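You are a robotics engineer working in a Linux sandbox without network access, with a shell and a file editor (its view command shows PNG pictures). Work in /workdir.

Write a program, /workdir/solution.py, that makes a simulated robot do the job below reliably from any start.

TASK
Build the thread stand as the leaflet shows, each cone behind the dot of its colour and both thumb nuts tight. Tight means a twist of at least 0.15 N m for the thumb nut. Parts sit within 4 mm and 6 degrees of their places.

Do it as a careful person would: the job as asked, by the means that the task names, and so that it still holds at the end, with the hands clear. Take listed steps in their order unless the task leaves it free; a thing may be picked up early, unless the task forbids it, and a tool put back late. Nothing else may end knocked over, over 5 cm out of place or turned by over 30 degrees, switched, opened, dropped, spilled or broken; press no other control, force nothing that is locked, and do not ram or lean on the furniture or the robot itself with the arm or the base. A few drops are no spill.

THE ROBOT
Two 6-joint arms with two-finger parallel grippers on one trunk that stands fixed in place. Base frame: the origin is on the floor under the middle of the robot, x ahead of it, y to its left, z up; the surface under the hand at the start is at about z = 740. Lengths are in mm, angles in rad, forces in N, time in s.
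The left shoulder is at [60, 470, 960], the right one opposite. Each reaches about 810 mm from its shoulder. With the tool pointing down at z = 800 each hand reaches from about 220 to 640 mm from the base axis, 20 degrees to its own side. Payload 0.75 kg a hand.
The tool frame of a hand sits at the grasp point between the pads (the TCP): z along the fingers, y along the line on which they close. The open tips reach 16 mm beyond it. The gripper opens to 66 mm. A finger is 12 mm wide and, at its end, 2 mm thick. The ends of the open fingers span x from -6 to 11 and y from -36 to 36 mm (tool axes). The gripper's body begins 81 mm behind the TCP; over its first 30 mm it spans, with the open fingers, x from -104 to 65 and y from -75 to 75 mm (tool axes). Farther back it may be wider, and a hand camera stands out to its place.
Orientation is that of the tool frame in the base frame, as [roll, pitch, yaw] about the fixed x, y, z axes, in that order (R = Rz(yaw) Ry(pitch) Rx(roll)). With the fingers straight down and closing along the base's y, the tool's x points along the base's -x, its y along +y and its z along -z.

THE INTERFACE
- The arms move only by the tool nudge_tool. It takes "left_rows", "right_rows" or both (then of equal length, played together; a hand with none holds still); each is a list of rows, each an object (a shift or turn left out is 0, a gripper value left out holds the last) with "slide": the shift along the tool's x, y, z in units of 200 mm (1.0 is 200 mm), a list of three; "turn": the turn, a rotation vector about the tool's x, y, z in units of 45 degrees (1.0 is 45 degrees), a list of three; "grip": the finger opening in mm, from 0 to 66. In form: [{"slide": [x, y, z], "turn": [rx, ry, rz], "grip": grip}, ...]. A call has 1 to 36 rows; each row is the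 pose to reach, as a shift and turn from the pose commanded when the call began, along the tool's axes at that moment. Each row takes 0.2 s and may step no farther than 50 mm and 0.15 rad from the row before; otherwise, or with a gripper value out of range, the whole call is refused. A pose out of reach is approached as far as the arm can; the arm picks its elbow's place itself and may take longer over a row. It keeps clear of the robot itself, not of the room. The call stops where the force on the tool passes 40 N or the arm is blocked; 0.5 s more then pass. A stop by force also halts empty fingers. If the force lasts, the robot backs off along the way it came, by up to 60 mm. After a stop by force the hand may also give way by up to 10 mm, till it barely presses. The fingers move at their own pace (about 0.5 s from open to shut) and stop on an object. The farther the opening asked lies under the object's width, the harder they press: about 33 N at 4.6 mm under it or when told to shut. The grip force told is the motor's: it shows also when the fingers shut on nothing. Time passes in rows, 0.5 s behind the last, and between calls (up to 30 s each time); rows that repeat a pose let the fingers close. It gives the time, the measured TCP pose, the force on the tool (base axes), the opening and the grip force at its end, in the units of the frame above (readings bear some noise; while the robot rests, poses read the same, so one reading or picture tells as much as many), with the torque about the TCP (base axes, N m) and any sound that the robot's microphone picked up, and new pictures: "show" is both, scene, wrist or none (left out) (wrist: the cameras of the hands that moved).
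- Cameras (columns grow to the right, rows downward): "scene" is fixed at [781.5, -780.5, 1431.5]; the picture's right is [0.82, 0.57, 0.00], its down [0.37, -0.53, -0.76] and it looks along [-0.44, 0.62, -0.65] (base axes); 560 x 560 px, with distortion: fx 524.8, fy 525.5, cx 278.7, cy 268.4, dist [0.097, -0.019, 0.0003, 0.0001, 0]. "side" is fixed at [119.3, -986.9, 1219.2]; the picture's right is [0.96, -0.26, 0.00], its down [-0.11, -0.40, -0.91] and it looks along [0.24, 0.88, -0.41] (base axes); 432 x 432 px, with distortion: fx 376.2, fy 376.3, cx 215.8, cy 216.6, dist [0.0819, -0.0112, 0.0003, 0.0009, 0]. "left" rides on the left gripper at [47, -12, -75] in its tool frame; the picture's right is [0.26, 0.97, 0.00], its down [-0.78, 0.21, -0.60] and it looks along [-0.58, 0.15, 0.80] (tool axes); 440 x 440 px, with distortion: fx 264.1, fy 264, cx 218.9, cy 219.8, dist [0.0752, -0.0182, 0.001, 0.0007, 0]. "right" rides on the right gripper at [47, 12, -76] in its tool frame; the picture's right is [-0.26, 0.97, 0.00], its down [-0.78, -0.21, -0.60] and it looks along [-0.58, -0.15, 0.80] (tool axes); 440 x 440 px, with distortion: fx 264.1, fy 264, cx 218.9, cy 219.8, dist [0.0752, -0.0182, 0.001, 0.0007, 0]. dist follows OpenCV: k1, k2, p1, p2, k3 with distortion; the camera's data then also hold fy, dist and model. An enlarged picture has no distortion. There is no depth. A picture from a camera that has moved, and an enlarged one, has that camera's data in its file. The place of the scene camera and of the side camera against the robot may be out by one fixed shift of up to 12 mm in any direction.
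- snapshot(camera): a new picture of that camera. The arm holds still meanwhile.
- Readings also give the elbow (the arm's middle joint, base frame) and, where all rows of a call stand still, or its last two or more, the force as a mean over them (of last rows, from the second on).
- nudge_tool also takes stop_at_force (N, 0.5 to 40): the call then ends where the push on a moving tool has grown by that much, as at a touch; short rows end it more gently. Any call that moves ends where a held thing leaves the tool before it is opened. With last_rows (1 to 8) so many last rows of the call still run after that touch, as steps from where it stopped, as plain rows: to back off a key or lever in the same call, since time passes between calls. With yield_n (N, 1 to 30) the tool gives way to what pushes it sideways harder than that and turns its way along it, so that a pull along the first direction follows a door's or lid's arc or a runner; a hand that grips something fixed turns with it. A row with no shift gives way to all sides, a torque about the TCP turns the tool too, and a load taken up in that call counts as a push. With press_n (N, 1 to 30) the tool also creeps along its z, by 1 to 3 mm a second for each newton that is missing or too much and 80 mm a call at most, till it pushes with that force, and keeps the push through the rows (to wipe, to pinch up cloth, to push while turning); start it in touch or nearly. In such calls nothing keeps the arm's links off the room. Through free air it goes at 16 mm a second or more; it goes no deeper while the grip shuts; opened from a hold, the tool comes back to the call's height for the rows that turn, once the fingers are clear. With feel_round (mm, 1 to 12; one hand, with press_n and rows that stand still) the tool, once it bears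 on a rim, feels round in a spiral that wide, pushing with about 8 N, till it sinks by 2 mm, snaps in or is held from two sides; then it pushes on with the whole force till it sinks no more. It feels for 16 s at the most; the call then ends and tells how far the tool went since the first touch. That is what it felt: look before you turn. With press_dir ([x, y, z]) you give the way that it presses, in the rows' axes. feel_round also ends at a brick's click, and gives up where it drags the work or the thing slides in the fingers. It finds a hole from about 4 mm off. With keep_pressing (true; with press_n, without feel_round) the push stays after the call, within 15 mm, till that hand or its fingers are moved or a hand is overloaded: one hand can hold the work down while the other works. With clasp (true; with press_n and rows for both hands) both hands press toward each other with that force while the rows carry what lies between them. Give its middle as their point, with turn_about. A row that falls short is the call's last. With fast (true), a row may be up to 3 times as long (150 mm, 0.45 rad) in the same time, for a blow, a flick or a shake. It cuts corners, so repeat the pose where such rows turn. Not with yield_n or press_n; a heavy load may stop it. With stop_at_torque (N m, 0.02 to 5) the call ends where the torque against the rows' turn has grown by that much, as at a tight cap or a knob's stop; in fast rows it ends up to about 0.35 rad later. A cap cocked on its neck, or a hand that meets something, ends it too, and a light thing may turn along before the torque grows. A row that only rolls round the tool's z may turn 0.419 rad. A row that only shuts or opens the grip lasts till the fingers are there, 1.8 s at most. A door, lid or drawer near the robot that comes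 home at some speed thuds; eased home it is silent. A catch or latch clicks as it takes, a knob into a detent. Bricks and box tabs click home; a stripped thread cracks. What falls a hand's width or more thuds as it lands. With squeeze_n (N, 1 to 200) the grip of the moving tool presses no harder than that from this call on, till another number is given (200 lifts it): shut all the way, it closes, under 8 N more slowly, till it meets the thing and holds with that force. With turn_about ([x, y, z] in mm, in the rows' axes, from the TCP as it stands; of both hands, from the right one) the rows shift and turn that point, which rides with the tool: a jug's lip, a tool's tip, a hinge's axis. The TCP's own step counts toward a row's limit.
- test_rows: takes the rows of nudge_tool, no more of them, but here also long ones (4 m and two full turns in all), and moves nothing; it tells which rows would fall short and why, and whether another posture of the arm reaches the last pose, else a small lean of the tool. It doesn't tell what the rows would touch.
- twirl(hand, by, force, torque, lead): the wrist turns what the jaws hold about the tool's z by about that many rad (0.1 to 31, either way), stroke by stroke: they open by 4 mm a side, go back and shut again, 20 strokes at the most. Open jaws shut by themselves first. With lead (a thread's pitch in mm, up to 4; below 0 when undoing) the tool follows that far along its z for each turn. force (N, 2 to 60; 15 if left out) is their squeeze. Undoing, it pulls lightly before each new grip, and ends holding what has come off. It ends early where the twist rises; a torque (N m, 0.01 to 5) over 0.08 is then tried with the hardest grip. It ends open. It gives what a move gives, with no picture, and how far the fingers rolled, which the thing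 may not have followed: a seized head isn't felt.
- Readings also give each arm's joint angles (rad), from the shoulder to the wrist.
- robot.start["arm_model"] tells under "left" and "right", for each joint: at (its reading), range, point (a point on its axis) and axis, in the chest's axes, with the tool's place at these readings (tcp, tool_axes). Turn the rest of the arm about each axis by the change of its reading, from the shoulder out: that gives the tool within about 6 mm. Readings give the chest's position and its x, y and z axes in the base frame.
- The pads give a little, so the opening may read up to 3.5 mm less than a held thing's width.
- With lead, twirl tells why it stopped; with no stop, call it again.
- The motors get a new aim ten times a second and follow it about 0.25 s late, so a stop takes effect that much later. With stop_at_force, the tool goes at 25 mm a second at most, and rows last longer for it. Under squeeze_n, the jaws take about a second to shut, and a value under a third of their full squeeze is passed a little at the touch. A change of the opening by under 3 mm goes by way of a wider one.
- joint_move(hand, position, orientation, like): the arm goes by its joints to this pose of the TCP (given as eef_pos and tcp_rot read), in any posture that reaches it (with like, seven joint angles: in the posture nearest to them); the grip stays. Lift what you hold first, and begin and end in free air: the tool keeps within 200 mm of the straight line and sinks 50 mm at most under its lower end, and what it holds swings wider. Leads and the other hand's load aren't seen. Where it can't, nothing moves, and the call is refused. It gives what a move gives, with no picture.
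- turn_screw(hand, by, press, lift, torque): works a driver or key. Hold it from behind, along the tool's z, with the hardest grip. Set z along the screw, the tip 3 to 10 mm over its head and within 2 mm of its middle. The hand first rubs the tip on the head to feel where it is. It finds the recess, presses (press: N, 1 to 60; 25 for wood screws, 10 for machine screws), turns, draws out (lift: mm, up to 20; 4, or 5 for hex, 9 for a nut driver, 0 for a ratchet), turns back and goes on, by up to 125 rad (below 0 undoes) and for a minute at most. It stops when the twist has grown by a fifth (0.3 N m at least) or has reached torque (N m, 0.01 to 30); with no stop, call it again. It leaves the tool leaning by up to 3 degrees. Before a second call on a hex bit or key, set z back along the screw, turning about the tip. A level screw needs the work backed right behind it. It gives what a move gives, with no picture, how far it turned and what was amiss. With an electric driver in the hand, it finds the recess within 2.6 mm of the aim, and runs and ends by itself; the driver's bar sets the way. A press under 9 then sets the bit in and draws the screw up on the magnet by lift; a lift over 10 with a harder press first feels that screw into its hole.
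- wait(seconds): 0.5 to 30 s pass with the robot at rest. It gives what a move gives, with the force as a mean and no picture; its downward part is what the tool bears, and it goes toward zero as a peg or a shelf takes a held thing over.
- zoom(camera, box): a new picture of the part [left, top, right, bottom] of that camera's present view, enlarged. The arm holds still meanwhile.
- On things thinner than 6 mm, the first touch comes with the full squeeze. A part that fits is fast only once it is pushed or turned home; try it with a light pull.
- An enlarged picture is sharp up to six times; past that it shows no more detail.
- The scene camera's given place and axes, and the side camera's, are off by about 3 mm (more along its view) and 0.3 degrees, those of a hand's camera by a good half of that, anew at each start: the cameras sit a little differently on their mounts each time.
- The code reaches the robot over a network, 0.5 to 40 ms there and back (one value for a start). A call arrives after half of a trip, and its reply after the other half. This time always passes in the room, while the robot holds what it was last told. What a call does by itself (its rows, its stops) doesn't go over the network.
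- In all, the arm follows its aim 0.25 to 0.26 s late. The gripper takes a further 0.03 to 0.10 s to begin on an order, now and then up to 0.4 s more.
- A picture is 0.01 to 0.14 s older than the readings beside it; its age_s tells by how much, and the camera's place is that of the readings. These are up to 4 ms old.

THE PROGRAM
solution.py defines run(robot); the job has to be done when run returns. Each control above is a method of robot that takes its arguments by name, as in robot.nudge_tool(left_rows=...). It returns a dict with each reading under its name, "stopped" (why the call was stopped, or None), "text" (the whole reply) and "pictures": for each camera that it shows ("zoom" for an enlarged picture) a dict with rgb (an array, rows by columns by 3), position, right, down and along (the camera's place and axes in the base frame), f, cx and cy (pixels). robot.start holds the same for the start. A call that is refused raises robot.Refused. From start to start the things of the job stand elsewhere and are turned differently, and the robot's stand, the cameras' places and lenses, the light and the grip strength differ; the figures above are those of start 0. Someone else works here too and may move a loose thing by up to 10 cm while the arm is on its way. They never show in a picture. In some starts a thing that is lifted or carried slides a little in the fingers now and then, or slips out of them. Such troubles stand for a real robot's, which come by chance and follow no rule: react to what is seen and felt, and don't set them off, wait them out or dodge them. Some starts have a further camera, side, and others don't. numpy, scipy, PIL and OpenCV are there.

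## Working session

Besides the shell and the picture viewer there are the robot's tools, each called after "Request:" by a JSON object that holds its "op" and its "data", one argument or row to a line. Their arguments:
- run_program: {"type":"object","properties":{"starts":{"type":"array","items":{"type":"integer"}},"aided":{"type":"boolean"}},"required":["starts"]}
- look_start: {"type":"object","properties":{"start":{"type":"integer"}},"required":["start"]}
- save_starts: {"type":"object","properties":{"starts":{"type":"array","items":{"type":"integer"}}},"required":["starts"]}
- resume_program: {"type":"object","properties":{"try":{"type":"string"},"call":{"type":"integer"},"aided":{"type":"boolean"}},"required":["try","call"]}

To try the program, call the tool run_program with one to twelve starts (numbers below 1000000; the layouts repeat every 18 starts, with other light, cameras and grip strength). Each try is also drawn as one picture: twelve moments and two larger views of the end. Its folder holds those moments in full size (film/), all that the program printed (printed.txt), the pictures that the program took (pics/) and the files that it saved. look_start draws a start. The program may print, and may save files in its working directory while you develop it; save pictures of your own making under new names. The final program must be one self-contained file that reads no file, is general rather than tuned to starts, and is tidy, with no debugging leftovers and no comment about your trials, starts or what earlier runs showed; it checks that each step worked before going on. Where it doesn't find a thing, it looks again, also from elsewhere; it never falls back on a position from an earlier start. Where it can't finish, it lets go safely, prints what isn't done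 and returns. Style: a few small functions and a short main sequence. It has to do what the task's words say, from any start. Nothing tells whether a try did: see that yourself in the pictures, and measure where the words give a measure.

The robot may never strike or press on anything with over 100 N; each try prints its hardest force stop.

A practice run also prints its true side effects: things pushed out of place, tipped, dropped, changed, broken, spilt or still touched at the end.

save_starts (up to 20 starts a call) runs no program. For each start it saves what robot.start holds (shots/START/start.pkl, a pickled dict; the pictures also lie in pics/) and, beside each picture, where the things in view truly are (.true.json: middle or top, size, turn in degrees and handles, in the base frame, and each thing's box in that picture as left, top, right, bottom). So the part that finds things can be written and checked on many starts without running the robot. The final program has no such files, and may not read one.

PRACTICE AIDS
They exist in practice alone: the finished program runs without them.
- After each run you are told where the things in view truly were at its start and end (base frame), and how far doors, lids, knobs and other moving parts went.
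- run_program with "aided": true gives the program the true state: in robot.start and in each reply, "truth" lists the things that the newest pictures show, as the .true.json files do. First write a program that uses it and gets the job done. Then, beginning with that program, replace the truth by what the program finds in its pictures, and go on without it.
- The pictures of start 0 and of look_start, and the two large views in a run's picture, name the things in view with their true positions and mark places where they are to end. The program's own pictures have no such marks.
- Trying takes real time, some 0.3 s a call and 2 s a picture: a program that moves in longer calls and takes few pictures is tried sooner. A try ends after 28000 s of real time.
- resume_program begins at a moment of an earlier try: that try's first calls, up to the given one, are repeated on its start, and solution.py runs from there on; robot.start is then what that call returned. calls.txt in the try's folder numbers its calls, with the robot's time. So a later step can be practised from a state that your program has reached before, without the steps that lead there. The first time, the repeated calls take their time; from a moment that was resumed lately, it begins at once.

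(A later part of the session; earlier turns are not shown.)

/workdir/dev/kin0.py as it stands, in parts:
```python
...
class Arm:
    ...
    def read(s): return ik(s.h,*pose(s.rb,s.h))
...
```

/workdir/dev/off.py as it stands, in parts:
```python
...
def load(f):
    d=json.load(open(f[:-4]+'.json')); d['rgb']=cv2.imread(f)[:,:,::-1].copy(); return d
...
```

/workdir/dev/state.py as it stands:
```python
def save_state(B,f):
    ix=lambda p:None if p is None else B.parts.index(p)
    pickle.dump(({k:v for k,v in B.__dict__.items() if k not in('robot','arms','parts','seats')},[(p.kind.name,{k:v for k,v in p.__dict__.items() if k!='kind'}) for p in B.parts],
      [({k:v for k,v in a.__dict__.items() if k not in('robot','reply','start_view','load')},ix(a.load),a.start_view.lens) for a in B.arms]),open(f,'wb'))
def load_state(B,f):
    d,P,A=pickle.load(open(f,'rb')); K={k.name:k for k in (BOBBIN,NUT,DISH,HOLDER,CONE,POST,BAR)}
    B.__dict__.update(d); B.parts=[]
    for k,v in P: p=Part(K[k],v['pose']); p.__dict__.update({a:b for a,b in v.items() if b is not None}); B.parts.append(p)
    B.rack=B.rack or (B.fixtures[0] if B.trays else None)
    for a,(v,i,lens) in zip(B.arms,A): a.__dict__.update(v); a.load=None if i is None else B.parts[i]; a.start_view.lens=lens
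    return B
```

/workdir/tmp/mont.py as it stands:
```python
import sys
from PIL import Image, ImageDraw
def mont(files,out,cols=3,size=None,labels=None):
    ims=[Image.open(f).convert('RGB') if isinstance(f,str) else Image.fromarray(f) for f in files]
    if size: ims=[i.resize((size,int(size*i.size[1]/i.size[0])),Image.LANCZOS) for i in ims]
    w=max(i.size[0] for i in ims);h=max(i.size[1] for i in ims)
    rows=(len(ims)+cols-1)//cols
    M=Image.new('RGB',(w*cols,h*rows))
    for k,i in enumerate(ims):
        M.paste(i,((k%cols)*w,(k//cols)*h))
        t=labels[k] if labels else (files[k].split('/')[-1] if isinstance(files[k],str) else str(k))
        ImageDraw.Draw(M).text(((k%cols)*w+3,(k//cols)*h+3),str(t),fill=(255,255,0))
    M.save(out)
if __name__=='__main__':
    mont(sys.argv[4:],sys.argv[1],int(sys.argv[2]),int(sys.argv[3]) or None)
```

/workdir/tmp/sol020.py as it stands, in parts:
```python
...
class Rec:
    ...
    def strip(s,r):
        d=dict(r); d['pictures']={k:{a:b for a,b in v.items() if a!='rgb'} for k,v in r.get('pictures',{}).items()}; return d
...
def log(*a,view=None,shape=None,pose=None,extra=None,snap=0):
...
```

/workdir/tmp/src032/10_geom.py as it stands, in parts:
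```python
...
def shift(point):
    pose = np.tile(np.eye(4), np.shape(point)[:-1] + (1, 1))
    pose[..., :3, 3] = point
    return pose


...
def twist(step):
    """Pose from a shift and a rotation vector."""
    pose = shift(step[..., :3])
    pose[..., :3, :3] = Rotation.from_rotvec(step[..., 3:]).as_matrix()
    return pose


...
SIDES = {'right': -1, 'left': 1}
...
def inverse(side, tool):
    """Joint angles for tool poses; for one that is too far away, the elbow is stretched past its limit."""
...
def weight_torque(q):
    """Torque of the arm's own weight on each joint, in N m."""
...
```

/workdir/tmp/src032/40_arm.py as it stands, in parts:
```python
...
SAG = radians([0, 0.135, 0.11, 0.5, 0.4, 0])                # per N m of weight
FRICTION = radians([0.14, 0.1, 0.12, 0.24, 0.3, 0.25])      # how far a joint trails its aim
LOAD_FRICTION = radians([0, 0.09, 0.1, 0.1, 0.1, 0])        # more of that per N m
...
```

```bash
cd /workdir && cat src/30_models.py; cat dev/devhead.py dev/tail_f.py dev/tail_d.py
```

```text
# ------------------------------------------------------------------- parts

TABLE, PLATE, SPINDLE_TOP, PIN_TOP, SOCKET_TOP, POST_FOOT = 740.0, 16.0, 101.0, 36.0, 45.6, 16.0
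TRAY_FLOOR, TRAY_RIM, LEAFLET_SLOPE = 6.0, 12.0, radians(55)
SPINDLES = [(x, 11.0) for x in (109.5, 36.5, -36.5, -109.5)]
SOCKETS = [(160.0, 11.0), (-160.0, 11.0)]
PIN, DOT_ROW, PITCH = (0.0, -37.0), -40.0, 1.0
BASE_SOLIDS = ([(*at, 4, PLATE, 4, SPINDLE_TOP) for at in SPINDLES] + [(*PIN, 2.6, PLATE, 2.6, PIN_TOP)]
               + [(*at, 15, PLATE, 15, SOCKET_TOP) for at in SOCKETS])
HUES = {'red': 357, 'yellow': 44, 'green': 132, 'blue': 228}


def box(pose, half_x, half_y, low, high, corner=0.0):
    """A body with rounded upright edges: its middle's pose, its half sizes and the rounding."""
    return pose @ up((low + high) / 2), np.array([half_x, half_y, (high - low) / 2]), corner


def corners(body, margin=0.0):
    pose, half, corner = body
    ring = arc((0, 0, 0), 1.03, 0, 12)[:, :2]
    ring = np.sign(ring) * (half[:2] - corner) + ring * (corner + margin)
    return put(pose, [(*xy, side * (half[2] + margin)) for xy in ring for side in (1, -1)])


def block_outline(eye, half_x, half_y, low, high, spacing):
    top, foot = (rectangle((0, 0, z), half_x, half_y, 0, spacing, 1.0) for z in (high, low))
    edges = [top[facing(top, eye) | (eye[2] > high)], foot[facing(foot, eye)]]
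    for i, j in itertools.product((1, -1), repeat=2):
        if i * eye[0] > half_x or j * eye[1] > half_y:
            edges.append(line((i * half_x, j * half_y, low), (i * half_x, j * half_y, high), 0, int(high - low) // 6))
    return np.vstack(edges)


def grips(height, leans, depth=10.0):
    """Tool poses that take a part at a height on its axis, so far beyond the TCP."""
    return up(height) @ pointing(0, radians(leans)) @ up(-depth)


class Round:
    """A kind of turned part. It is made of frustums (r0, z0, r1, z1) and shows circles (radius, z, shade),
    the top face's two first; all but the first may have ribs (number, share of the radius). Tone is the
    range of the top face's brightness against the ground, width what the fingers span at the grip's height."""
    turns = spin(2, radians(np.arange(0, 360, 15)))

    def __init__(self, name, solids, rings, tone, width, grip, ribs=(0, 0)):
        self.name, self.rings, self.tone, self.width, self.ribs = name, rings, tone, width, ribs
        self.grips = grips(grip, [0, -10, 10, -20, 20, -30, 30, -40, 40, -50, 50, -60, 60, -70, 72, 84])
        self.height, self.radius = solids[-1][3], max(solid[0] for solid in solids)
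        self.solids = np.array([(0, 0, *solid) for solid in solids], float)
        self.solids[:, 2::2] *= 1 - 2 * ribs[1]
        self.spheres, self.bodies = [], []
        for r0, z0, r1, z1 in solids:
            cuts = np.linspace((r0, z0), (r1, z1), 2 + int(r0 - r1) // 2)
            for (radius, low), (_, high) in zip(cuts, cuts[1:]):
                self.bodies.append(box(np.eye(4), radius, radius, low, high, radius))
                self.spheres.append((0, 0, high, radius))

    def outline(self, eye, relief=1):
        edges = [arc((0, 0, z), radius, shade) for radius, z, shade in self.rings]
        if self.ribs[0]:
            edges[1:] = [ribbed(radius, z, self.ribs[0], relief * self.ribs[1]) for radius, z, _ in self.rings[1:]]
        else:
            edges += [flanks(solid, eye, 0, int(solid[5] - solid[3]) // 4) for solid in self.solids]
        return unhidden(np.vstack(edges), eye, self.solids)


class Post:
    name, height, radius, width, ribs = 'post', 220.0, 8.5, 12.0, (0, 0)
    solids = np.array([(0, 0, 6, 0, 6, 200)])
    bodies = [box(np.eye(4), 6, 6, 0, 200), box(np.eye(4), 3, 3, 200, 220, 3)]
    spheres = [(0, 0, z, 10) for z in range(5, 200, 15)]
    turns = spin(2, radians([0, 90, 180, 270]))
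    grips = np.vstack([grips(180, [0, -7, 7, 14, -14]), grips(102, [-75, -90, 75, -60, 60]), grips(102, [-80, 80], 13)])

    @staticmethod
    def outline(eye):
        stud = (0, 0, 2.95, 200, 2.95, 218.8)
        edges = [block_outline(eye, 5.9, 5.9, 0.2, 199.75, 1.0), flanks(stud, eye, 0, 10),
                 arc((0, 0, 200), 2.95, 0, 16), arc((0, 0, 220), 1.8, 0, 16)]
        return unhidden(np.vstack(edges), eye, [stud])


class PostFoot:
    name, height, radius, ribs = 'post foot', 25.0, 8.5, (0, 0)

    @staticmethod
    def outline(eye):
        edges = block_outline(eye, 5.9, 5.9, 0.2, 26, 0.7)
        return edges[edges[:, 2] < 25]


class Rack:
    """The wooden block, in the frame of a post that stands in it."""
    name, height, radius, ribs = 'rack', 27.0, 18.0, (0, 0)

    def outline(self, eye):
        block = block_outline(eye + [50, 0, 0], 75, 18, 0, self.height, 1.5)
        block[:, 0] -= 50
        return unhidden(np.vstack([block, arc((0, 0, self.height), 8.9, -1)]), eye, [(0, 0, 7.5, 25, 7.5, 200)])


class Bar:
    name, height, radius, width, ribs = 'guide bar', 8.0, 172.0, 22.0, (0, 0)
    bodies = [box(np.eye(4), 172, 11, 0, 8)]
    spheres = [(x, 0, 4, 13) for x in range(-165, 166, 15)]
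    turns = spin(2, radians([0, 180]))
    styles = np.array([*itertools.product((0, 6, -6, 12, -12, 20, -20), (25, 35, 15, 45, 5), (7, 10, 13, 15))])
    grips = np.array([shift([-140, 0, 4]) @ spin(0, radians(roll)) @ grips(0, lean, depth) for roll, lean, depth in styles])
    demerits = abs(styles - styles[0]) ** [1, 2, 2] @ [1, 0.02, 0.8]

    @staticmethod
    def outline(eye):
        edges = [block_outline(eye, 172, 11, 0, 8, 4)] + [arc((x, 0, 8), 4, 0, 24) for x, _ in SOCKETS]
        return np.vstack(edges + [arc((x, 0, 8), 7.25, 0, 20) for x, _ in SPINDLES])


class Socket:
    name, height, radius, width, ribs = 'socket', SOCKET_TOP, 15.0, 22.0, (0, 0)
    turns, grips = Post.turns, grips(34, [0, -15, 15, -30, 30, -45, 45])

    @staticmethod
    def outline(eye):
        mouth = rectangle((0, 0, SOCKET_TOP - 0.5), 6.6, 6.6, -1, 1, 1.5)
        return np.vstack([block_outline(eye, 10.9, 10.9, PLATE, SOCKET_TOP - 0.3, 1.5), mouth])


BOBBIN = Round('bobbin', [(10.5, 0, 10.5, 1), (9.5, 1, 9.5, 10.2), (10.5, 10.2, 10.5, 11)],
               [(3.1, 11, -1), (10.5, 11, 0), (10.5, 10.2, 0), (10.5, 1, 0)], (0.85, 9), 21, 9)
NUT = Round('thumb nut', [(8, 0, 8, 5), (12, 5, 12, 15)], [(3.3, 15, -1), (11.85, 15.2, 0), (12.1, 5.2, -1)],
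            (0, 0.85), 24.5, 10.5, (24, 0.022))
DISH = Round('dish', [(34.5, 0, 34.5, 6), (9, 6, 9, 18)], [(4.5, 18, -1), (9, 18, 0), (34.6, 6, 0), (32, 6, -1)],
             (0, 1.25), 18, 11.5)
HOLDER = Round('holder', [(23, 0, 17.5, 40)], [(5.1, 40, -1), (17.1, 37.8, 1), (22.2, 0.2, 0)],
               (1.25, 9), 39, 24, (8, 0.042))
CONE = Round('cone', [(29.5, 0, 29.5, 7), (29.6, 7, 22.1, 97), (14.6, 97, 13.7, 112)],
             [(11, 112, -1), (13.65, 112, 1), (14.95, 103, 1), (22.15, 97, 0), (29.8, 7, 0)], (1.1, 9), 47, 80)
STUD = Round('stud', [(2.95, 0, 2.95, 12)], [(2.05, 12, 0)], None, 6, 6)
POST, FOOT, RACK, BAR, SOCKET = Post(), PostFoot(), Rack(), Bar(), Socket()


@dataclass(eq=False)
class Part:
    kind: object
    pose: np.ndarray
    colour: str = None
    seated: bool = False

    def __post_init__(self):
        self.home = self.pose       # where it last rested

    @property
    def bodies(self):
        return [(self.pose @ pose, half, corner) for pose, half, corner in self.kind.bodies]

    @property
    def top(self):
        return put(self.pose, [0, 0, self.kind.height])


def base_outline(eye):
    rim = rectangle((0, 0, 0), 177, 55, 1, 7, 14.4)
    rim[:, 2] = np.where(facing(rim, eye), PLATE - 11.8, PLATE - 1.1)
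    edges = [rim] + [arc((x, DOT_ROW, PLATE + 0.2), 7.25, -1, 20) for x, _ in SPINDLES]
    edges += [flanks((x, y, 3.95, PLATE + 4, 3.95, SPINDLE_TOP - 5), eye, 0, 10) for x, y in SPINDLES]
    edges += [rectangle((x, y, SOCKET_TOP), 6.4, 6.4, -1, 3, 1.5) for x, y in SOCKETS]
    return unhidden(np.vstack(edges), eye, BASE_SOLIDS)


def colour_at(view, points):
    """Median colour of those points that are in view, or None."""
    pixels = view.project(points)
    shown = view.shows(pixels)
    return np.median(view.sample(pixels)[shown], 0) if shown.mean() > 0.3 else None


def colour_name(rgb):
    if rgb is None or np.ptp(rgb) < 0.25 * rgb.max():
        return None
    hue = cv2.cvtColor(np.float32([[rgb]]), cv2.COLOR_RGB2HSV)[0, 0, 0]
    return min(HUES, key=lambda name: abs((hue - HUES[name] + 180) % 360 - 180))


def dot_colours(view, base):
    white = colour_at(view, put(base, line((-150, -20, PLATE), (150, -20, PLATE), 0, 30)[:, :3]))
    dots = [colour_at(view, put(base, arc((x, DOT_ROW, PLATE), 3, 0, 8)[:, :3])) for x, _ in SPINDLES]
    return [None if dot is None or white is None else colour_name(dot / white) for dot in dots]


def greenness(image):
    return (2 * image[..., 1] - image[..., 0] - image[..., 2]) / (image.sum(-1) + 10)


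def find_base(view, cargo, last):
    """The base in a wide view: a pale plate on the green mat, which may bear bodies given by their corners."""
    corner = np.array([200, -350, TABLE + PLATE])
    image, seen = view.plan(corner, (450, 800), 4)
    pose = best_rectangle((2 * pale(image) - 1) * seen, corner, 4, [(0, 0, 177, 55, 3), (0, 0, 197, 75, -2)], 44)
    matches = []
    for start in (pose, pose @ spin(2, pi), last):
        for slack, reaches in (([20, 20, 20, 4, 4, 4], [20, 14, 9]), ([8, 8, 8, 2, 2, 2], [9, 5, 3, 2])):
            match = fit(view.without([put(start, body) for body in cargo]), base_outline, start, slack, reaches)
            start = match.pose
        matches.append(match)
    return max(matches, key=lambda match: match.count)


def wooden(image):
    red, green, blue = image.transpose(2, 0, 1)
    return (red > 1.15 * green) & (green > 1.22 * blue) & (green < 2.2 * blue)


def pale(image):
    return (greenness(image) < 0.07) & (image.mean(2) > 0.5 * np.percentile(image, 97))


def pink(image):
    red, green, blue = image.transpose(2, 0, 1)
    return (red > 1.3 * green) & (blue > 0.97 * green) & (red < 2.2 * green)


def find_pattern(views, test, corner, size, step, patches, spread=36):
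    """The pose at which weighted patches best cover what passes a colour test."""
    plans = [view.plan(corner, size, step) for view in views]
    feature = sum(test(image) * seen for image, seen in plans) / np.maximum(sum(seen for _, seen in plans), 1)
    return best_rectangle(feature, corner, step, patches, spread)


def best_fit(views, shape, pose, slack, reaches):
    return max((fit(view, shape, pose, slack, reaches) for view in views), key=lambda match: match.count)


def find_tray(views, side):
    corner = (170, 340 * SIDES[side] - 300, TABLE + TRAY_RIM)
    patches = [(0, 0, 123, 165, -0.3), (0, 0, 118, 160, 1.3), (0, 0, 112, 154, -1.3), (0, 0, 107, 149, 0.3)]
    pose = find_pattern(views, wooden, corner, (560, 600), 2, patches, 90) @ up(-TRAY_RIM)
    rims = np.vstack([rectangle((0, 0, TRAY_RIM), 118, 160, 1, 8), rectangle((0, 0, TRAY_RIM), 113, 155, -1, 8)])
    return best_fit(views, lambda eye: rims, pose, [3, 3, 0.01, 0.01, 0.01, 1], [3, 2, 2]).pose


def find_wall(views):
    """The frame of the mat's left edge, with x towards the mat."""
    return find_pattern(views, lambda image: greenness(image) > 0.1, (300, 450, TABLE), (450, 500), 5,
                        [(20, 0, 20, 150, 1), (-40, 0, 40, 150, -1)])


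def find_leaflet(views):
    """The frame of the leaning sheet's middle."""
    patches = [(0, 0, 210, 40, 2), (0, -12, 235, 52, -1)]
    pose = find_pattern(views, pale, (500, -400, TABLE + 10), (350, 900), 5, patches)
    pose = pose @ shift([0, -40, 0]) @ spin(0, LEAFLET_SLOPE) @ shift([0, 148.5, 0])
    sheet = rectangle((0, 0, 0), 210, 148.5, 1, 10)
    return best_fit(views, lambda eye: sheet, pose, [10, 10, 10, 0.3, 2, 2], [14, 9, 5, 3]).pose


def clearest(views, kind, pose, count):
    return sorted(views, key=lambda view: len(projected(view, kind.outline, pose)[0]))[-count:]


def cross_check(views, kind, pose, slack, reaches):
    """Fits a part in five views by turns; the share is their median."""
    shares = []
    for view in clearest(views, kind, pose, 5) * 2:
        match = fit(view, kind.outline, pose, slack, reaches, up(kind.height / 2))
        shares.append(match.share * (match.count > 40))
        pose = match.pose if shares[-1] > 0.45 else pose
    log('cross', kind.name, shares[-5:], pose[:3, 3], np.degrees(slant(pose)), view=view, shape=kind.outline, pose=pose) if max(shares) else None
    return Match(pose, np.median(shares[-5:]))


def find_rack(views, trays):
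    """The frame of the posts' rack, which is fixed at one end of a tray."""
    def share(rack):
        return cross_check(views, RACK, rack @ shift([50, 0, TRAY_FLOOR]), [2, 2, 0.1, 0.1, 0.1, 1], [5, 3, 2]).share

    return max((tray @ spin(2, yaw) @ shift([0, 118, 0]) for tray in trays for yaw in (0, pi)), key=share)


def find_bar(views):
    """The guide bar by its eyelets: level on its blocks, or else lying lower."""
    patches = [(x, 0, size, size, weight) for x, _ in SPINDLES for size, weight in ((7, 1.3), (14, -0.3))]
    best = Match(None, -1)
    for height, play in ((28, 0.01), (22, 2), (10, 2)):
        pose = find_pattern(views, pink, (170, -350, TABLE + height), (450, 800), 2.5, patches) @ up(-BAR.height)
        match = cross_check(views, BAR, pose, [4, 4, play, play / 2, play, 2], [7, 5, 3])
        best = match if match.share > best.share + 0.1 and match.pose[2, 3] < pose[2, 3] + 5 else best
        if best.share > 0.7:
            break
    return best


def fit_part(view, kind, pose, slack, reaches, frame=np.eye(4)):
    """Fits a part; one with ribs first without them, and then from several turns."""
    starts = [pose]
    if kind.ribs[0]:
        smooth = fit(view, lambda eye: kind.outline(eye, 0), pose, [*slack[:5], 0.01], reaches[:1] * 3, frame).pose
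        starts, reaches = [pose, *(smooth @ spin(2, np.arange(3) * 2 * pi / 3 / kind.ribs[0]))], reaches[-3:]
    return max((fit(view, kind.outline, start, slack, reaches, frame) for start in starts), key=lambda match: match.count)


def seek_part(view, kind, pose, slack, yaw):
    """Fits a part from where it should be and from the likeliest poses ever farther off; slack is turned by yaw."""
    edges = projected(view, kind.outline, pose)[0]
    if len(edges) < 8:
        return Match(pose)
    middle = edges[:, :3].mean(0) * [kind is BAR, 0, 1]
    frame, blur = shift(middle) @ spin(2, yaw), max(1.5, slack[0] * view.scale(put(pose, middle)) / 9)
    best, random = fit_part(view, kind, pose, slack, [4, 3, 3], frame), np.random.default_rng(0)
    for size, reaches in zip((1, 0.6, 1, 2, 2, 3, 3, 3), itertools.cycle(([14, 10, 6, 4, 3], [6, 4, 3, 3]))):
        start = pose
        for span in (size, size / 3):
            steps = random.uniform(-span, span, (600, 6)) * np.r_[slack[:3], radians(slack[3:])] * [1, 1, 2, 1, 2, 0]
            start = best_of(view, kind.outline, varied(start, np.vstack([np.zeros(6), steps]), frame),
                            max(1.2, blur * span ** 0.7))
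        match = fit_part(view, kind, start, slack, reaches, frame)
        best = match if match.count > (1 + 0.08 * size) * best.count else best
        if best.share > 0.9 - 0.15 * min(size, 2):
            break
    return best


def looks_right(view, kind, pose):
    """Whether the top face has this kind's brightness and no colour."""
    face = colour_at(view, put(pose, arc((0, 0, kind.height), (kind.rings[0][0] + kind.rings[1][0]) / 2, 0)[:, :3]))
    ground = colour_at(view, put(pose, arc((0, 0, 0), kind.radius + 14, 0)[:, :3]))
    if face is None or ground is None:
        return False
    return kind.tone[0] < face.sum() / (ground.sum() + 1) < kind.tone[1] and np.ptp(face) < 0.33 * face.max()


def find_round(view, kind, corner, size):
    """Upright parts of a kind in a level rectangle of the table."""
    step = min(kind.rings[1][0] / 8, (kind.rings[1][0] - kind.rings[0][0]) / 2.6)
    corner = np.array([*corner, TABLE + 3 + kind.height])
    image, seen = view.plan(corner, size, step)
    if not seen.any():
        return []
    left, top, width, height = cv2.boundingRect(seen.astype(np.uint8))
    window = np.s_[top:top + height, left:left + width]
    response = ring_response(image[window], seen[window], [(radius / step, shade) for radius, _, shade in kind.rings[:2]])
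    peaks = np.argwhere((response > 0.42) & (response == cv2.dilate(response, np.ones((15, 15)))))
    matches = []
    for row, column in sorted(peaks, key=lambda peak: -response[tuple(peak)])[:10]:
        pose = shift(corner + [step * (left + column), step * (top + row), -kind.height])
        match = fit_part(view, kind, pose, [3, 3, 3, 0.01, 0.01, 5], [4, 3, 2])
        if match.share > 0.55 and match.count > 28 and looks_right(view, kind, match.pose):
            matches.append(match)
    return matches


def find_fallen(views, kind, spot):
    """The best match for a part that stands askew or lies on its side close to a spot of the floor."""
    (_, _, r0, z0, r1, z1), middle = max(kind.solids, key=lambda solid: solid[5] - solid[3]), up(kind.height / 2)
    lying = Round.turns @ up((r0 + r1) / 2) @ spin(1, pi / 2 + (r0 - r1) / (z1 - z0)) @ inv(middle)
    rests = [np.eye(4), *Round.turns[::4] @ up(0.15 * kind.radius) @ spin(1, 0.15), *lying]
    around = shift([(0, 0, 0), *itertools.product(range(-24, 25, 4), range(-24, 25, 4), [0])]) @ spot
    slack, reaches = [5, 5, 5, 6, 6, 5], [12, 8, 5, 3]
    matches = [fit(view, kind.outline, best_of(view, kind.outline, around @ rest, 2.5), slack, reaches, middle)
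               for view in clearest(views, kind, spot @ rests[-1], 2) for rest in rests]
    return cross_check(views, kind, max(matches, key=lambda match: match.count).pose, slack, reaches)


def find_ends(views, pose):
    """The best of a lying post's poses along its own axis, either way round."""
    poses = (pose @ up(110) @ spin(1, [0, pi])[:, None] @ up(np.arange(-222, 3, 8))).reshape(-1, 4, 4)
    matches = (cross_check(views, POST, pose, [1, 1, 4, 1, 1, 1], [10, 5, 3]) for pose in poses)
    return max(matches, key=lambda match: match.share).pose




# ================= DEV =================
import pickle, time, sys, traceback
LOG=[]
class Rec:
    def __init__(s,robot): s.r=robot; s.Refused=robot.Refused; s.start=robot.start; s.n=0; s.t=0; s.truth=robot.start.get('truth'); LOG.append(('start',{},s.strip(robot.start),0))
    def strip(s,r):
        d=dict(r); d['pictures']={k:{a:b for a,b in v.items() if a!='rgb'} for k,v in r.get('pictures',{}).items()}; return d
    def __getattr__(s,name):
        def f(**kw):
            t=time.time(); r=getattr(s.r,name)(**kw); s.n+=1; s.t=r.get('t',s.t)
            if r.get('truth'): s.truth=r['truth']
            LOG.append((name,kw,s.strip(r),time.time()-t)); return r
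        return f
    def save(s): pickle.dump(LOG,open('log.pkl','wb'))
np.set_printoptions(precision=2,suppress=True,linewidth=170)
OUT=[None,None,0]
def log(*a,view=None,shape=None,pose=None,extra=None,snap=0):
    if OUT[0] is None: OUT[0]=open('out.txt','w')
    f=lambda x:'%.2f'%x if isinstance(x,(float,np.floating)) else ' '.join(map(f,x)) if isinstance(x,list) else str(np.round(x,1)) if isinstance(x,np.ndarray) else str(x)
    s=' '.join(f(x) for x in a); rb=OUT[1]
    if snap:
        cv2.imwrite('t%04d.jpg'%rb.n,rb.r.zoom(camera='scene',box=[130,70,530,470])['pictures']['zoom']['rgb'][:,:,::-1]); s+=' @'+'>'.join(f.name for f in traceback.extract_tb(sys.exc_info()[2]))
    if view is not None:
        im=view.image.copy(); im[view.covered>0]=im[view.covered>0]*.8+[25,0,0]; im=im.clip(0,255).astype(np.uint8)
        if shape is not None:
            for p in projected(view,shape,pose)[1]: cv2.circle(im,tuple(((p)*16).astype(int)),10,(255,0,255),-1,cv2.LINE_AA,4)
        cv2.imwrite('m%04d.jpg'%rb.n,im[:,:,::-1])
        d=dict(view.__dict__); d['image']=cv2.imencode('.png',d['image'].astype(np.uint8))[1]; d['covered']=cv2.imencode('.png',d['covered'])[1]
        pickle.dump((s,d,pose,extra),open('v%04d.pkl'%rb.n,'wb'))
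    OUT[0].write('%d %.0fs %s\n'%(rb.n,rb.t,' '.join(s.split()))); OUT[0].flush()
def WHICH(robot):
    D={(316.2, 158.9, 1079.8): 0, (355.4, 219.3, 1047.9): 1, (333.2, 114.4, 1034.5): 2, (326.6, 133.6, 1013.0): 3, (349.1, 229.9, 1081.5): 4, (351.7, 226.2, 1064.8): 5, (368.2, 195.8, 1035.8): 6, (336.7, 247.0, 1053.5): 7, (387.1, 155.0, 955.8): 8, (367.0, 198.3, 1043.0): 9, (390.9, 284.2, 1045.7): 10, (354.8, 220.0, 1071.8): 11, (368.1, 197.2, 1018.3): 12, (444.3, 326.0, 985.6): 13, (329.7, 127.4, 1009.4): 14, (427.8, 298.1, 977.4): 15, (312.6, 165.5, 1041.4): 16, (375.1, 233.3, 997.5): 17}
    k=min(D,key=lambda k:norm(np.subtract(k,robot.start['left_eef_pos'])))
    return D[k] if norm(np.subtract(k,robot.start['left_eef_pos']))<1 else -1
main=run
def run(robot):
    rb=OUT[1]=Rec(robot)
    try: main(rb); log('END',snap=1)
    except Exception as e: log('CRASH',repr(e),traceback.extract_tb(e.__traceback__)[-1].lineno,snap=1); print('CRASH',repr(e))
    finally: rb.save()
main=run
# practice build only: the program's own fingers let go of parts on the way, to exercise the recovery
RNG=[None]; PLAN={}; COUNT={}; ARMED=[None]; sd=send; gr=grasp; ps=persist; la=look_around; TRUE={}
def grasp(bench,part,grips):
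    handed=any(a.load for a in bench.arms); gr(bench,part,grips); k=part.kind.name; ARMED[0]=None
    if handed or getattr(part,'fell',0): return
    COUNT[k]=COUNT.get(k,0)+1
    if COUNT[k] in PLAN.get(k,()): part.fell=1; ARMED[0]=[list(grips)[RNG[0].integers(len(grips))],int(RNG[0].integers(2,13))]
def send(aims,grip=None,**o):
    if ARMED[0] and ARMED[0][0] in aims and ARMED[0][0].load:
        arm,n=ARMED[0]; m=len(aims[arm])
        if grip is not None: ARMED[0]=None
        elif n<m:
            ARMED[0]=None; rows={a.side+'_rows':a.rows(aims[a][:n+3]) for a in aims}
            for r in rows[arm.side+'_rows'][n:]: r['grip']=min(66.,arm.gap+12)
            rep=arm.robot.nudge_tool(**rows,**o)
            for a in aims: a.note(rep)
            sd({arm:arm.aim[None]},0); log('DROP',arm.load.kind.name,n,arm.load.pose[:3,3],arm.gap,snap=1); raise Trouble('dropped')
        else: ARMED[0][1]-=m
    sd(aims,grip,**o)
def look_around(bench):
    n=len(LOG); la(bench); T={}
    for e in LOG[n:]:
        for t in e[2].get('truth') or []: T[(t['name'],*t['centre'])]=t
    for t in T.values():
        d=min([norm(put(p.pose,[0,0,p.kind.height/2])-t['centre']) for p in bench.parts if p.kind.name in t['name'].replace('cone ','')]+[999])
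        if (t['tilt']>3 or d>14) and 'base' not in t['name']: log('TRUE',t['name'],t['centre'],t['tilt'],d)
    for p in bench.parts:
        if slant(p.pose)>.1: log('TRUE mine',p.kind.name,put(p.pose,[0,0,p.kind.height/2]),np.degrees(slant(p.pose)))
ATTEMPTS=4
def persist(bench,step,*d):
    try: ps(bench,step,*d)
    except (Trouble,bench.robot.Refused) as e:
        log('FAIL skip',e)
        if d and d[0].kind in (POST,BAR,NUT): raise
        finish(bench)
def run(robot):
    rb=OUT[1]=Rec(robot); w=RNG[0]=np.random.default_rng(int(abs(robot.start['left_eef_pos'][0]*1000+robot.start['right_eef_pos'][1]*10)))
    PLAN.update({'cone':list(w.choice([1,2,3,4],2,replace=False)),w.choice(['holder','holder','dish']):[w.integers(1,5)],w.choice(['post','guide bar']):[1]})
    if 'post' in PLAN: PLAN['post']=[w.integers(1,3)]; PLAN['guide bar']=[1]
    PLAN['thumb nut']=[1]
    if w.random()<.3: PLAN['bobbin']=[1]
    try: main(rb); log('END',snap=1)
    except Exception as e: log('CRASH',repr(e),traceback.extract_tb(e.__traceback__)[-1].lineno,snap=1); print('CRASH',repr(e))
    finally: rb.save()
```

```bash
cd /workdir && ls runs | tail -14; grep -n -m40 -E "steer|TROUBLE|gap|direct|seat" runs/032_start151/out.txt | head -30; echo; grep -n -B22 -m1 TROUBLE runs/032_start157/out.txt | cut -c1-200; cat tmp/t66.py
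```

```text
031_start140
031_start141
032_start142
032_start143
032_start144
032_start145
032_start146
032_start147
032_start151
032_start152
032_start153
032_start155
032_start157
032_start171
29:135 77s === seat bobbin [ 0. -37. 16.]
31:139 112s steer [ 0.8 -0.4 1.7]
33:142 114s steer [0. 0.5 1.5]
34:143 115s steer [-0.8 -0.5 -1.4]
35:144 116s steer [ 1.5 -0.5 1.6]
36:145 117s steer [-0.4 -1.4 1.4]
37:146 118s steer [-0.5 -1.5 -1.1]
38:147 119s steer [ 3.5 -1.5 1.6]
39:148 120s gap 19.80
47:154 132s steer [-1.1 0.8 1.2]
48:158 137s direct 10.51 left 0.00
50:162 144s steer [0.2 2.6 1.8]
51:163 145s steer [ 2.4 -3.4 1.2]
52:164 146s steer [-3.4 1.9 0.2]
53:165 147s steer [-3.1 -0.1 2.2]
54:166 148s steer [-1.5 -2.1 0.2]
55:167 149s steer [-3.8 1.6 -4.1]
57:170 151s steer [0.8 1. 2.1]
58:171 152s steer [1.2 0.4 2.2]
59:172 153s steer [-0.3 -0.9 2.3]
60:173 154s steer [-0.6 -2.3 2. ]
61:174 155s steer [-2.6 -3.6 1.6]
62:175 156s steer [-5.5 1. -2.9]
63:176 157s gap 9.70
64:176 157s TROUBLE the fingers missed the bobbin @persist>fit_on>fetch>pick>grasp
71:276 196s TROUBLE no bobbin was found @persist>fit_on>fetch>choose
78:372 262s TROUBLE no bobbin was found @persist>fit_on>fetch>choose
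85:468 328s TROUBLE no bobbin was found @persist>fit_on>fetch>choose
92:564 393s TROUBLE no bobbin was found @persist>fit_on>fetch>choose

553-672 898s measure thumb nut right 0.66 117 [ 1.2 0. -1.6] 2.20
554-674 902s steer [-0.3 -0.2 0.7]
555-675 903s gap 23.70
556-676 903s measure thumb nut right 0.70 94 [-1.7 -0.8 1.3] 1.63
557-676 903s hold [ 2. 0.3 18.2] [-4. -0.8] 23.70
558-678 905s measure thumb nut right 0.79 107 [ 0.2 0.4 -0.3] 0.58
559-678 905s hold [ 1.6 0.3 18.6] [-2. -1.1] 23.70
560-678 905s relay [ 250. -192. 746.] 20.17
561-680 909s measure thumb nut right 0.81 109 [ 0.1 -0. -0. ] 0.13
562-680 909s hold [ 1.6 0.2 18.6] [-2. -0.8] 23.70
563-681 911s steer [-0.6 0.6 -1.1]
564-685 918s direct 9.76 left -40.00
565-688 924s measure thumb nut left 0.79 140 [-0. 5.6 0.3] 1.69
566-689 926s steer [-0.1 -0.5 1. ]
567-690 926s measure thumb nut left 0.77 135 [ 0.1 -0.4 -0. ] 1.90
568-692 929s steer [ -2.8 -12.7 -16.4]
569-693 930s steer [ 1.4 -16. -12.2]
570-694 932s steer [ 4.1 -20. -8.7]
571-695 934s steer [ 7.3 -35.8 -0.4]
572-696 937s steer [ 7.1 -43.2 8.4]
573-697 939s steer [ 8.2 -49. 8.9]
574-698 940s gap 0.00
575:698 940s TROUBLE the fingers missed the thumb nut @persist>start_nut>fetch>pick>grasp
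import pickle,sys,numpy as np
for spec in sys.argv[1:]:
    run,a,b=spec.split(':'); a=int(a);b=int(b)
    L=pickle.load(open(f'runs/{run}/log.pkl','rb')); O={}
    for l in open(f'runs/{run}/out.txt'):
        w=l.split(); O.setdefault(int(w[0]),[]).append(' '.join(w[2:])[:60])
    print('##',run)
    for i in range(a,b+1):
        n,kw,r,_=L[i]
        if n!='nudge_tool': continue
        s='left' if 'left_rows' in kw else 'right'
        print(i,s[0],r[s+'_eef_pos'],r[s+'_wrist_force'],np.round(r[s+'_joint angles'],2)[[3,5]],O.get(i,''))
```

```bash
cd /workdir && cat > tmp/t70.py <<'E'
import pickle,glob,re,collections,sys
C=collections.Counter(); ex={}
for f in sorted(glob.glob('runs/03[12]_*/log.pkl')):
    L=pickle.load(open(f,'rb'))
    for i,(n,kw,r,_) in enumerate(L):
        t=r.get('text','')
        if 'out of reach' in t:
            m=[l for l in t.split('\n') if 'out of reach' in l][0]
            k=re.sub(r'[\d.]+','#',m); C[k]+=1; ex.setdefault(k,[]).append((f[5:17],i,m))
for k,v in C.most_common(): print(v,ex[k][0])
E
python3 tmp/t70.py | cut -c1-420
```

```text
24 ('031_start130', 895, 'right hand out of reach, approached as far as the arm can: row 1 (row 1: the arm is stretched; short by 32.0 mm and 0.0 rad)')
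6 ('032_start157', 692, "left hand out of reach, approached as far as the arm can: row 3 (row 3: the arm would meet the robot's body; short by 5.0 mm and 0.052 rad)")
3 ('031_start131', 775, "right hand out of reach, approached as far as the arm can: row 3 (row 3: the arm would meet the robot's body; short by 5.0 mm and 0.0 rad)")
3 ('031_start137', 895, 'right hand out of reach, approached as far as the arm can: row 1 (row 1: joint 5 at its end (1 is at the shoulder); short by 4.0 mm and 0.0 rad)')
```

```bash
cd /workdir && sed -n 1,60p dev/lib.py; cat dev/replay.py
```

```text
import os,sys,glob,json,pickle,time
os.environ['OPENBLAS_NUM_THREADS']='1'
for f in sorted(glob.glob('/workdir/src/*.py')): exec(compile(open(f).read(),f,'exec'))
sys.path.insert(0,'/workdir/tmp')
from mont import mont
np.set_printoptions(precision=2,suppress=True,linewidth=170)
def loadpic(f):
    d=json.load(open(f[:-4]+'.json')); d['rgb']=cv2.imread(f)[:,:,::-1].copy(); return d
def truth(s):
    T={}
    for f in glob.glob(f'/workdir/shots/{s%18}/pics/*.true.json'):
        for t in json.load(open(f))['things']: T[(t['name'],*t['centre'])]=t
    return list(T.values())
class Fake:
    def __init__(s,n=0): s.start=pickle.load(open(f'/workdir/shots/{n}/start.pkl','rb'))
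    def zoom(s,camera,box): return {'pictures':{'zoom':s.start['pictures'][camera]}}
def overlay(view,items,k=2,mask=True):
    im=view.image.copy()
    if mask: im[view.covered>0]=im[view.covered>0]*.7+[40,0,0]
    im=cv2.resize(im.clip(0,255).astype(np.uint8),None,fx=k,fy=k,interpolation=cv2.INTER_CUBIC)
    for shape,pose,col in items:
        e,p,n=projected(view,shape,pose)
        for a in p: cv2.circle(im,tuple(((a+.5)*k).astype(int)),1,col,-1)
    return im
def views(run):
    V,place,err=pickle.load(open(f'/workdir/runs/{run}/views.pkl','rb')); out=[]
    for s,t,d in V:
        v=object.__new__(View); v.__dict__.update(d); v.image=v.image.astype(np.float32); v.side=s; v.tag=t; out.append(v)
    return out,place,err
def log(*a,**k): pass
def loadv(f):
    s,d,pose,extra=pickle.load(open(f,'rb')); v=object.__new__(View); v.__dict__.update(d)
    v.image=cv2.imdecode(v.image,-1).astype(np.float32); v.covered=cv2.imdecode(v.covered,-1); v.s=s; v.found=pose; v.extra=extra; v.file=f; return v
exec(open('/workdir/dev/state.py').read())
def surveyed(run,k=0):
    R='/workdir/runs/'+run; out=[]
    for V in pickle.load(open(f'{R}/survey{k}.pkl','rb')):
        out.append([])
        for d in V:
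            v=object.__new__(View); v.__dict__.update(d); v.image=cv2.imdecode(v.image,-1).astype(np.float32); v.covered=cv2.imdecode(v.covered,-1); out[-1].append(v)
    return load_state(Bench(Fake(0)),f'{R}/surveystate{k}.pkl'),out[0],out[1]
# usage: replay.py run call[,call..] -> runs/RUN/state<call>.pkl (bench state just before the call after it)
import os,sys,glob,pickle,tempfile
os.environ['OPENBLAS_NUM_THREADS']='1'
R='/workdir/runs/'+sys.argv[1]; CALLS=sorted(map(int,sys.argv[2].split(',')))
from functools import partial
exec(compile(open(R+'/solution.py').read(),R+'/solution.py','exec'))
exec(open('/workdir/dev/state.py').read())
os.chdir(tempfile.mkdtemp())
OLD=pickle.load(open(R+'/log.pkl','rb')); PICS=sorted(glob.glob(R+'/pics/*_zoom.png'),key=lambda f:int(os.path.basename(f).split('_')[0]))
rgb=lambda f:cv2.imread(f)[:,:,::-1].copy()
BB=[]; init=Bench.__init__
def init2(s,r): init(s,r); BB.append(s)
Bench.__init__=init2
class Replay:
    class Refused(Exception): pass
    def __init__(s):
        s.start=OLD[0][2]; s.i=0
        for k,v in s.start['pictures'].items(): v['rgb']=rgb(f'{R}/pics/000_{k}.png')
    def __getattr__(s,name):
        def f(**kw):
            if kw.get('camera')=='scene' and kw.get('box')==[130,70,530,470]: return {'pictures':{'zoom':{'rgb':rgb(PICS.pop(0))}}}
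            if s.i in CALLS:
                save_state(BB[0],f'{R}/state{s.i}.pkl')
                if s.i==CALLS[-1]: os._exit(0)
            s.i+=1; n,k,r,_=OLD[s.i]; assert n==name,(s.i,n,name)
            if name=='zoom': r['pictures']['zoom']['rgb']=rgb(PICS.pop(0))
            return r
        return f
run(Replay()); print('ran to the end',open('out.txt').read()[-200:])
```

```bash
cd /workdir && cat > tmp/t71.py <<'E'
# distribution of steer chains: how many tries, and final miss
import glob,re,numpy as np,collections
ch=[]
for f in sorted(glob.glob('runs/03[12]_*/out.txt')+glob.glob('runs/029_*/out.txt')):
    cur=[];prev=''
    for l in open(f):
        w=l.split(None,3)
        if w[2]=='steer': cur.append((int(w[0]),np.array([float(x) for x in re.findall(r'-?\d+\.\d*',w[3])])))
        else:
            if cur: ch.append((f[5:17],cur,w[2]+' '+(w[3][:12] if len(w)>3 else '')))
            cur=[]
g=[c for c in ch if c[2].startswith('gap')]
print(len(g),sorted(collections.Counter(len(c[1]) for c in g).items()))
for k in range(6):
    m=np.array([np.linalg.norm(c[1][k][1]) for c in g if len(c[1])>k]); print(k,len(m),np.percentile(m,[50,90,99]).round(1))
for c in g:
    if np.linalg.norm(c[1][-1][1])>2.5: print(c[0],c[1][-1][0],c[2].strip(),[round(float(np.linalg.norm(x[1])),1) for x in c[1]],c[1][-1][1])
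E
python3 tmp/t71.py
```

```text
794 [(1, 369), (2, 192), (3, 108), (4, 60), (5, 27), (6, 38)]
0 794 [1.6 3.1 6. ]
1 425 [1.6 3.1 4.9]
2 233 [1.6 3.3 5.9]
3 125 [1.5 2.9 4.9]
4 65 [ 1.6  3.2 19.8]
5 38 [ 1.7  4.2 34.9]
031_start134 467 gap 37.80 [4.3, 7.8, 3.5, 3.7, 5.6, 8.4] [-1.9 -3.1 -7.6]
032_start142 147 gap 18.50 [5.2, 4.6, 3.1, 2.0, 5.8, 4.5] [3.4 1.8 2.3]
032_start143 204 gap 16.30 [1.9, 2.4, 2.5, 2.0, 2.8, 2.7] [-0.9  1.5 -2. ]
032_start144 708 gap 20.20 21.60 [3.6, 3.6, 3.5, 3.5, 3.2, 3.1] [-2.1  1.2 -2. ]
032_start147 315 gap 16.70 [3.1, 3.0, 1.7, 3.3, 1.9, 3.4] [-1.9  1.5 -2.4]
032_start151 147 gap 19.80 [1.6, 1.7, 2.2, 2.0, 1.9, 4.1] [ 3.5 -1.5  1.6]
032_start151 175 gap 9.70 [2.5, 2.5, 2.5, 3.1, 4.7, 6.3] [-5.5  1.  -2.9]
032_start157 219 gap 16.60 [3.0, 2.9, 2.7, 2.6, 3.4, 3.4] [-2.1 -0.7 -2.6]
032_start157 697 gap 0.00 [20.9, 20.2, 22.2, 36.5, 44.6, 50.5] [  8.2 -49.    8.9]
```

```bash
cd /workdir && cat > tmp/t72.py <<'E'
exec(open('dev/lib.py').read())
def chain(run,a,b):
    L=pickle.load(open(f'runs/{run}/log.pkl','rb')); O={}
    for l in open(f'runs/{run}/out.txt'):
        w=l.split(); O.setdefault(int(w[0]),[]).append(' '.join(w[2:])[:30])
    def rp(r,s):
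        p=shift(r[s+'_eef_pos']); p[:3,:3]=Rotation.from_euler('xyz',r[s+'_tcp_rot']).as_matrix(); return p
    aim={s:rp(L[0][2],s) for s in SIDES}; q0=None
    for i,(n,kw,r,_) in enumerate(L[:b+1]):
        if n=='joint_move':
            p=shift(kw['position']); p[:3,:3]=Rotation.from_euler('xyz',kw['orientation']).as_matrix(); aim[kw['hand']]=p
        if n!='nudge_tool': continue
        for s in SIDES:
            if s+'_rows' in kw:
                row=kw[s+'_rows'][-1]; aim[s]=aim[s]@twist(np.r_[np.array(row['slide'])*200,np.array(row['turn'])*pi/4])
                if i>=a:
                    q=inverse(s,rp(r,s)); qa=inverse(s,aim[s])+SAG*weight_torque(q)
                    if q0 is None: q0=q; print(run,q.round(2),'fric',(1e3*(FRICTION+LOAD_FRICTION*abs(weight_torque(q)))).round(1))
                    print(i,len(kw[s+'_rows']),'aim',' '.join('%5.0f'%x for x in 1e3*(qa-q0)),'| q',' '.join('%5.0f'%x for x in 1e3*(q-q0)),O.get(i,''))
for spec in sys.argv[1:]:
    r,a,b=spec.split(':'); chain(r,int(a),int(b))
E
python3 tmp/t72.py 032_start151:162:167 032_start151:170:175 031_start134:461:467 032_start142:142:147 032_start151:142:147
```

```text
032_start151 [-1.    0.93  0.98 -0.01  1.22  0.  ] fric [ 2.4 17.5  8.7  4.2  5.4  4.4]
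162 3 aim     5    30   -29    -2     6     9 | q     0     0     0     0     0     0 ['steer [0.2 2.6 1.8]']
163 2 aim     7   -12     7     2    23    -5 | q     2    -9    17     2    16    -4 ['steer [ 2.4 -3.4 1.2]']
164 2 aim     9    26   -26     1     7    -3 | q     6     1    -9     1     5    -4 ['steer [-3.4 1.9 0.2]']
165 2 aim    12   -12     5     1     9     1 | q     7     4    -4     4    10    -5 ['steer [-3.1 -0.1 2.2]']
166 2 aim     9   -19    14    -4     6     3 | q     6    -8    10     1     9    -6 ['steer [-1.5 -2.1 0.2]']
167 2 aim     7    -0    -8    -1     4     7 | q     7    -9    -5     1     8     5 ['steer [-3.8 1.6 -4.1]']
032_start151 [-1.01  0.97  1.02 -0.    1.15 -0.  ] fric [ 2.4 17.5  8.5  4.2  5.4  4.4]
170 4 aim    11    31     2     4     1    -7 | q     0     0     0     0     0     0 ['steer [0.8 1. 2.1]']
171 2 aim     5   -11     5     5     6   -10 | q     0    -2     3     0     1   -10 ['steer [1.2 0.4 2.2]']
172 2 aim     6   -14     7     6     6     6 | q     3    -2     4     5    -0     3 ['steer [-0.3 -0.9 2.3]']
173 2 aim    10   -17     8    -5     6    -9 | q     5    -3     3    -0     7   -11 ['steer [-0.6 -2.3 2. ]']
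174 2 aim    12   -20     9    -1     1     3 | q    10    -4     6    -0     4    -1 ['steer [-2.6 -3.6 1.6]']
175 2 aim     8   -21   -13    -1    -2    -7 | q    10    -4   -12     0     4    -6 ['steer [-5.5 1. -2.9]']
031_start134 [ 1.03  0.99  0.97  0.03  0.83 -0.09] fric [ 2.4 18.   9.1  4.2  5.9  4.4]
462 4 aim     4    19   -12    -5     2     3 | q     0     0     0     0     0     0 ['steer [0.2 0.8 4.2]']
463 2 aim     4   -28   -10    -6     4     4 | q     5   -17    -1    -6    -4     6 ['steer [ 0.2 -4.1 -6.6]']
464 2 aim    -1    17    -5    -1     9     3 | q     3   -10    16    -0    -7     4 ['steer [2.5 0.7 2.4]']
465 2 aim    -2    19   -13    -6    16     1 | q     1   -10    16    -3    -7     3 ['steer [1.9 1.4 2.9]']
466 2 aim    -2    21   -22    -6    23    -0 | q     1    -7    14    -4    -3     4 ['steer [2.2 2.2 4.6]']
467 2 aim    -2     0   -31    -5    28    -2 | q     1    -6   -30    -9    32     5 ['steer [-1.9 -3.1 -7.6]']
032_start142 [ 0.35  1.06  0.83 -0.    1.21  0.04] fric [ 2.4 18.1  8.8  4.2  5.5  4.4]
142 3 aim    -1    14     0    -0    -4     2 | q     0     0     0     0     0     0 ['steer [-4.4 1.2 -2.6]']
143 2 aim     2   -26    24    -0    -5     4 | q     0    -7    14    -0    -3     1 ['steer [-3. 1.8 -3. ]']
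144 2 aim     5    12    27    -0    -1     6 | q     1    -7    27     1    -4    -1 ['steer [0.8 2.9 0.8]']
145 2 aim     8    14     9    -0     1     8 | q     7    -3    20    -1    -1     6 ['steer [ 1.3 -0.3 1.5]']
146 2 aim     3   -22     7     1    -3    -3 | q     3   -11    14    -0    -7     0 ['steer [-3.3 -0.2 -4.8]']
147 2 aim     7    13    22     1     2     7 | q     5    -9    37    -1    -6     3 ['steer [3.4 1.8 2.3]']
032_start151 [0.17 0.75 1.49 0.26 0.89 1.6 ] fric [ 2.4 15.3  7.5  4.3  5.2  4.4]
142 3 aim     3    17    -9     3    -4    -2 | q     0     0     0     0     0     0 ['steer [0. 0.5 1.5]']
143 2 aim     4   -22     9     4     4    -8 | q     1    -6     2     2     2    -3 ['steer [-0.8 -0.5 -1.4]']
144 2 aim     5    16     8     1     4   -10 | q     2    -0     3     1     5    -5 ['steer [ 1.5 -0.5 1.6]']
145 2 aim     6   -21     4     1    -4    -6 | q     4    -1     3     0    -6    -4 ['steer [-0.4 -1.4 1.4]']
146 2 aim     6   -23     3     1    13    -6 | q     4    -6     2    -1     0    -4 ['steer [-0.5 -1.5 -1.1]']
147 2 aim     4    13     3     3    14    -6 | q     3    -0     2     3    13    -8 ['steer [ 3.5 -1.5 1.6]']
```

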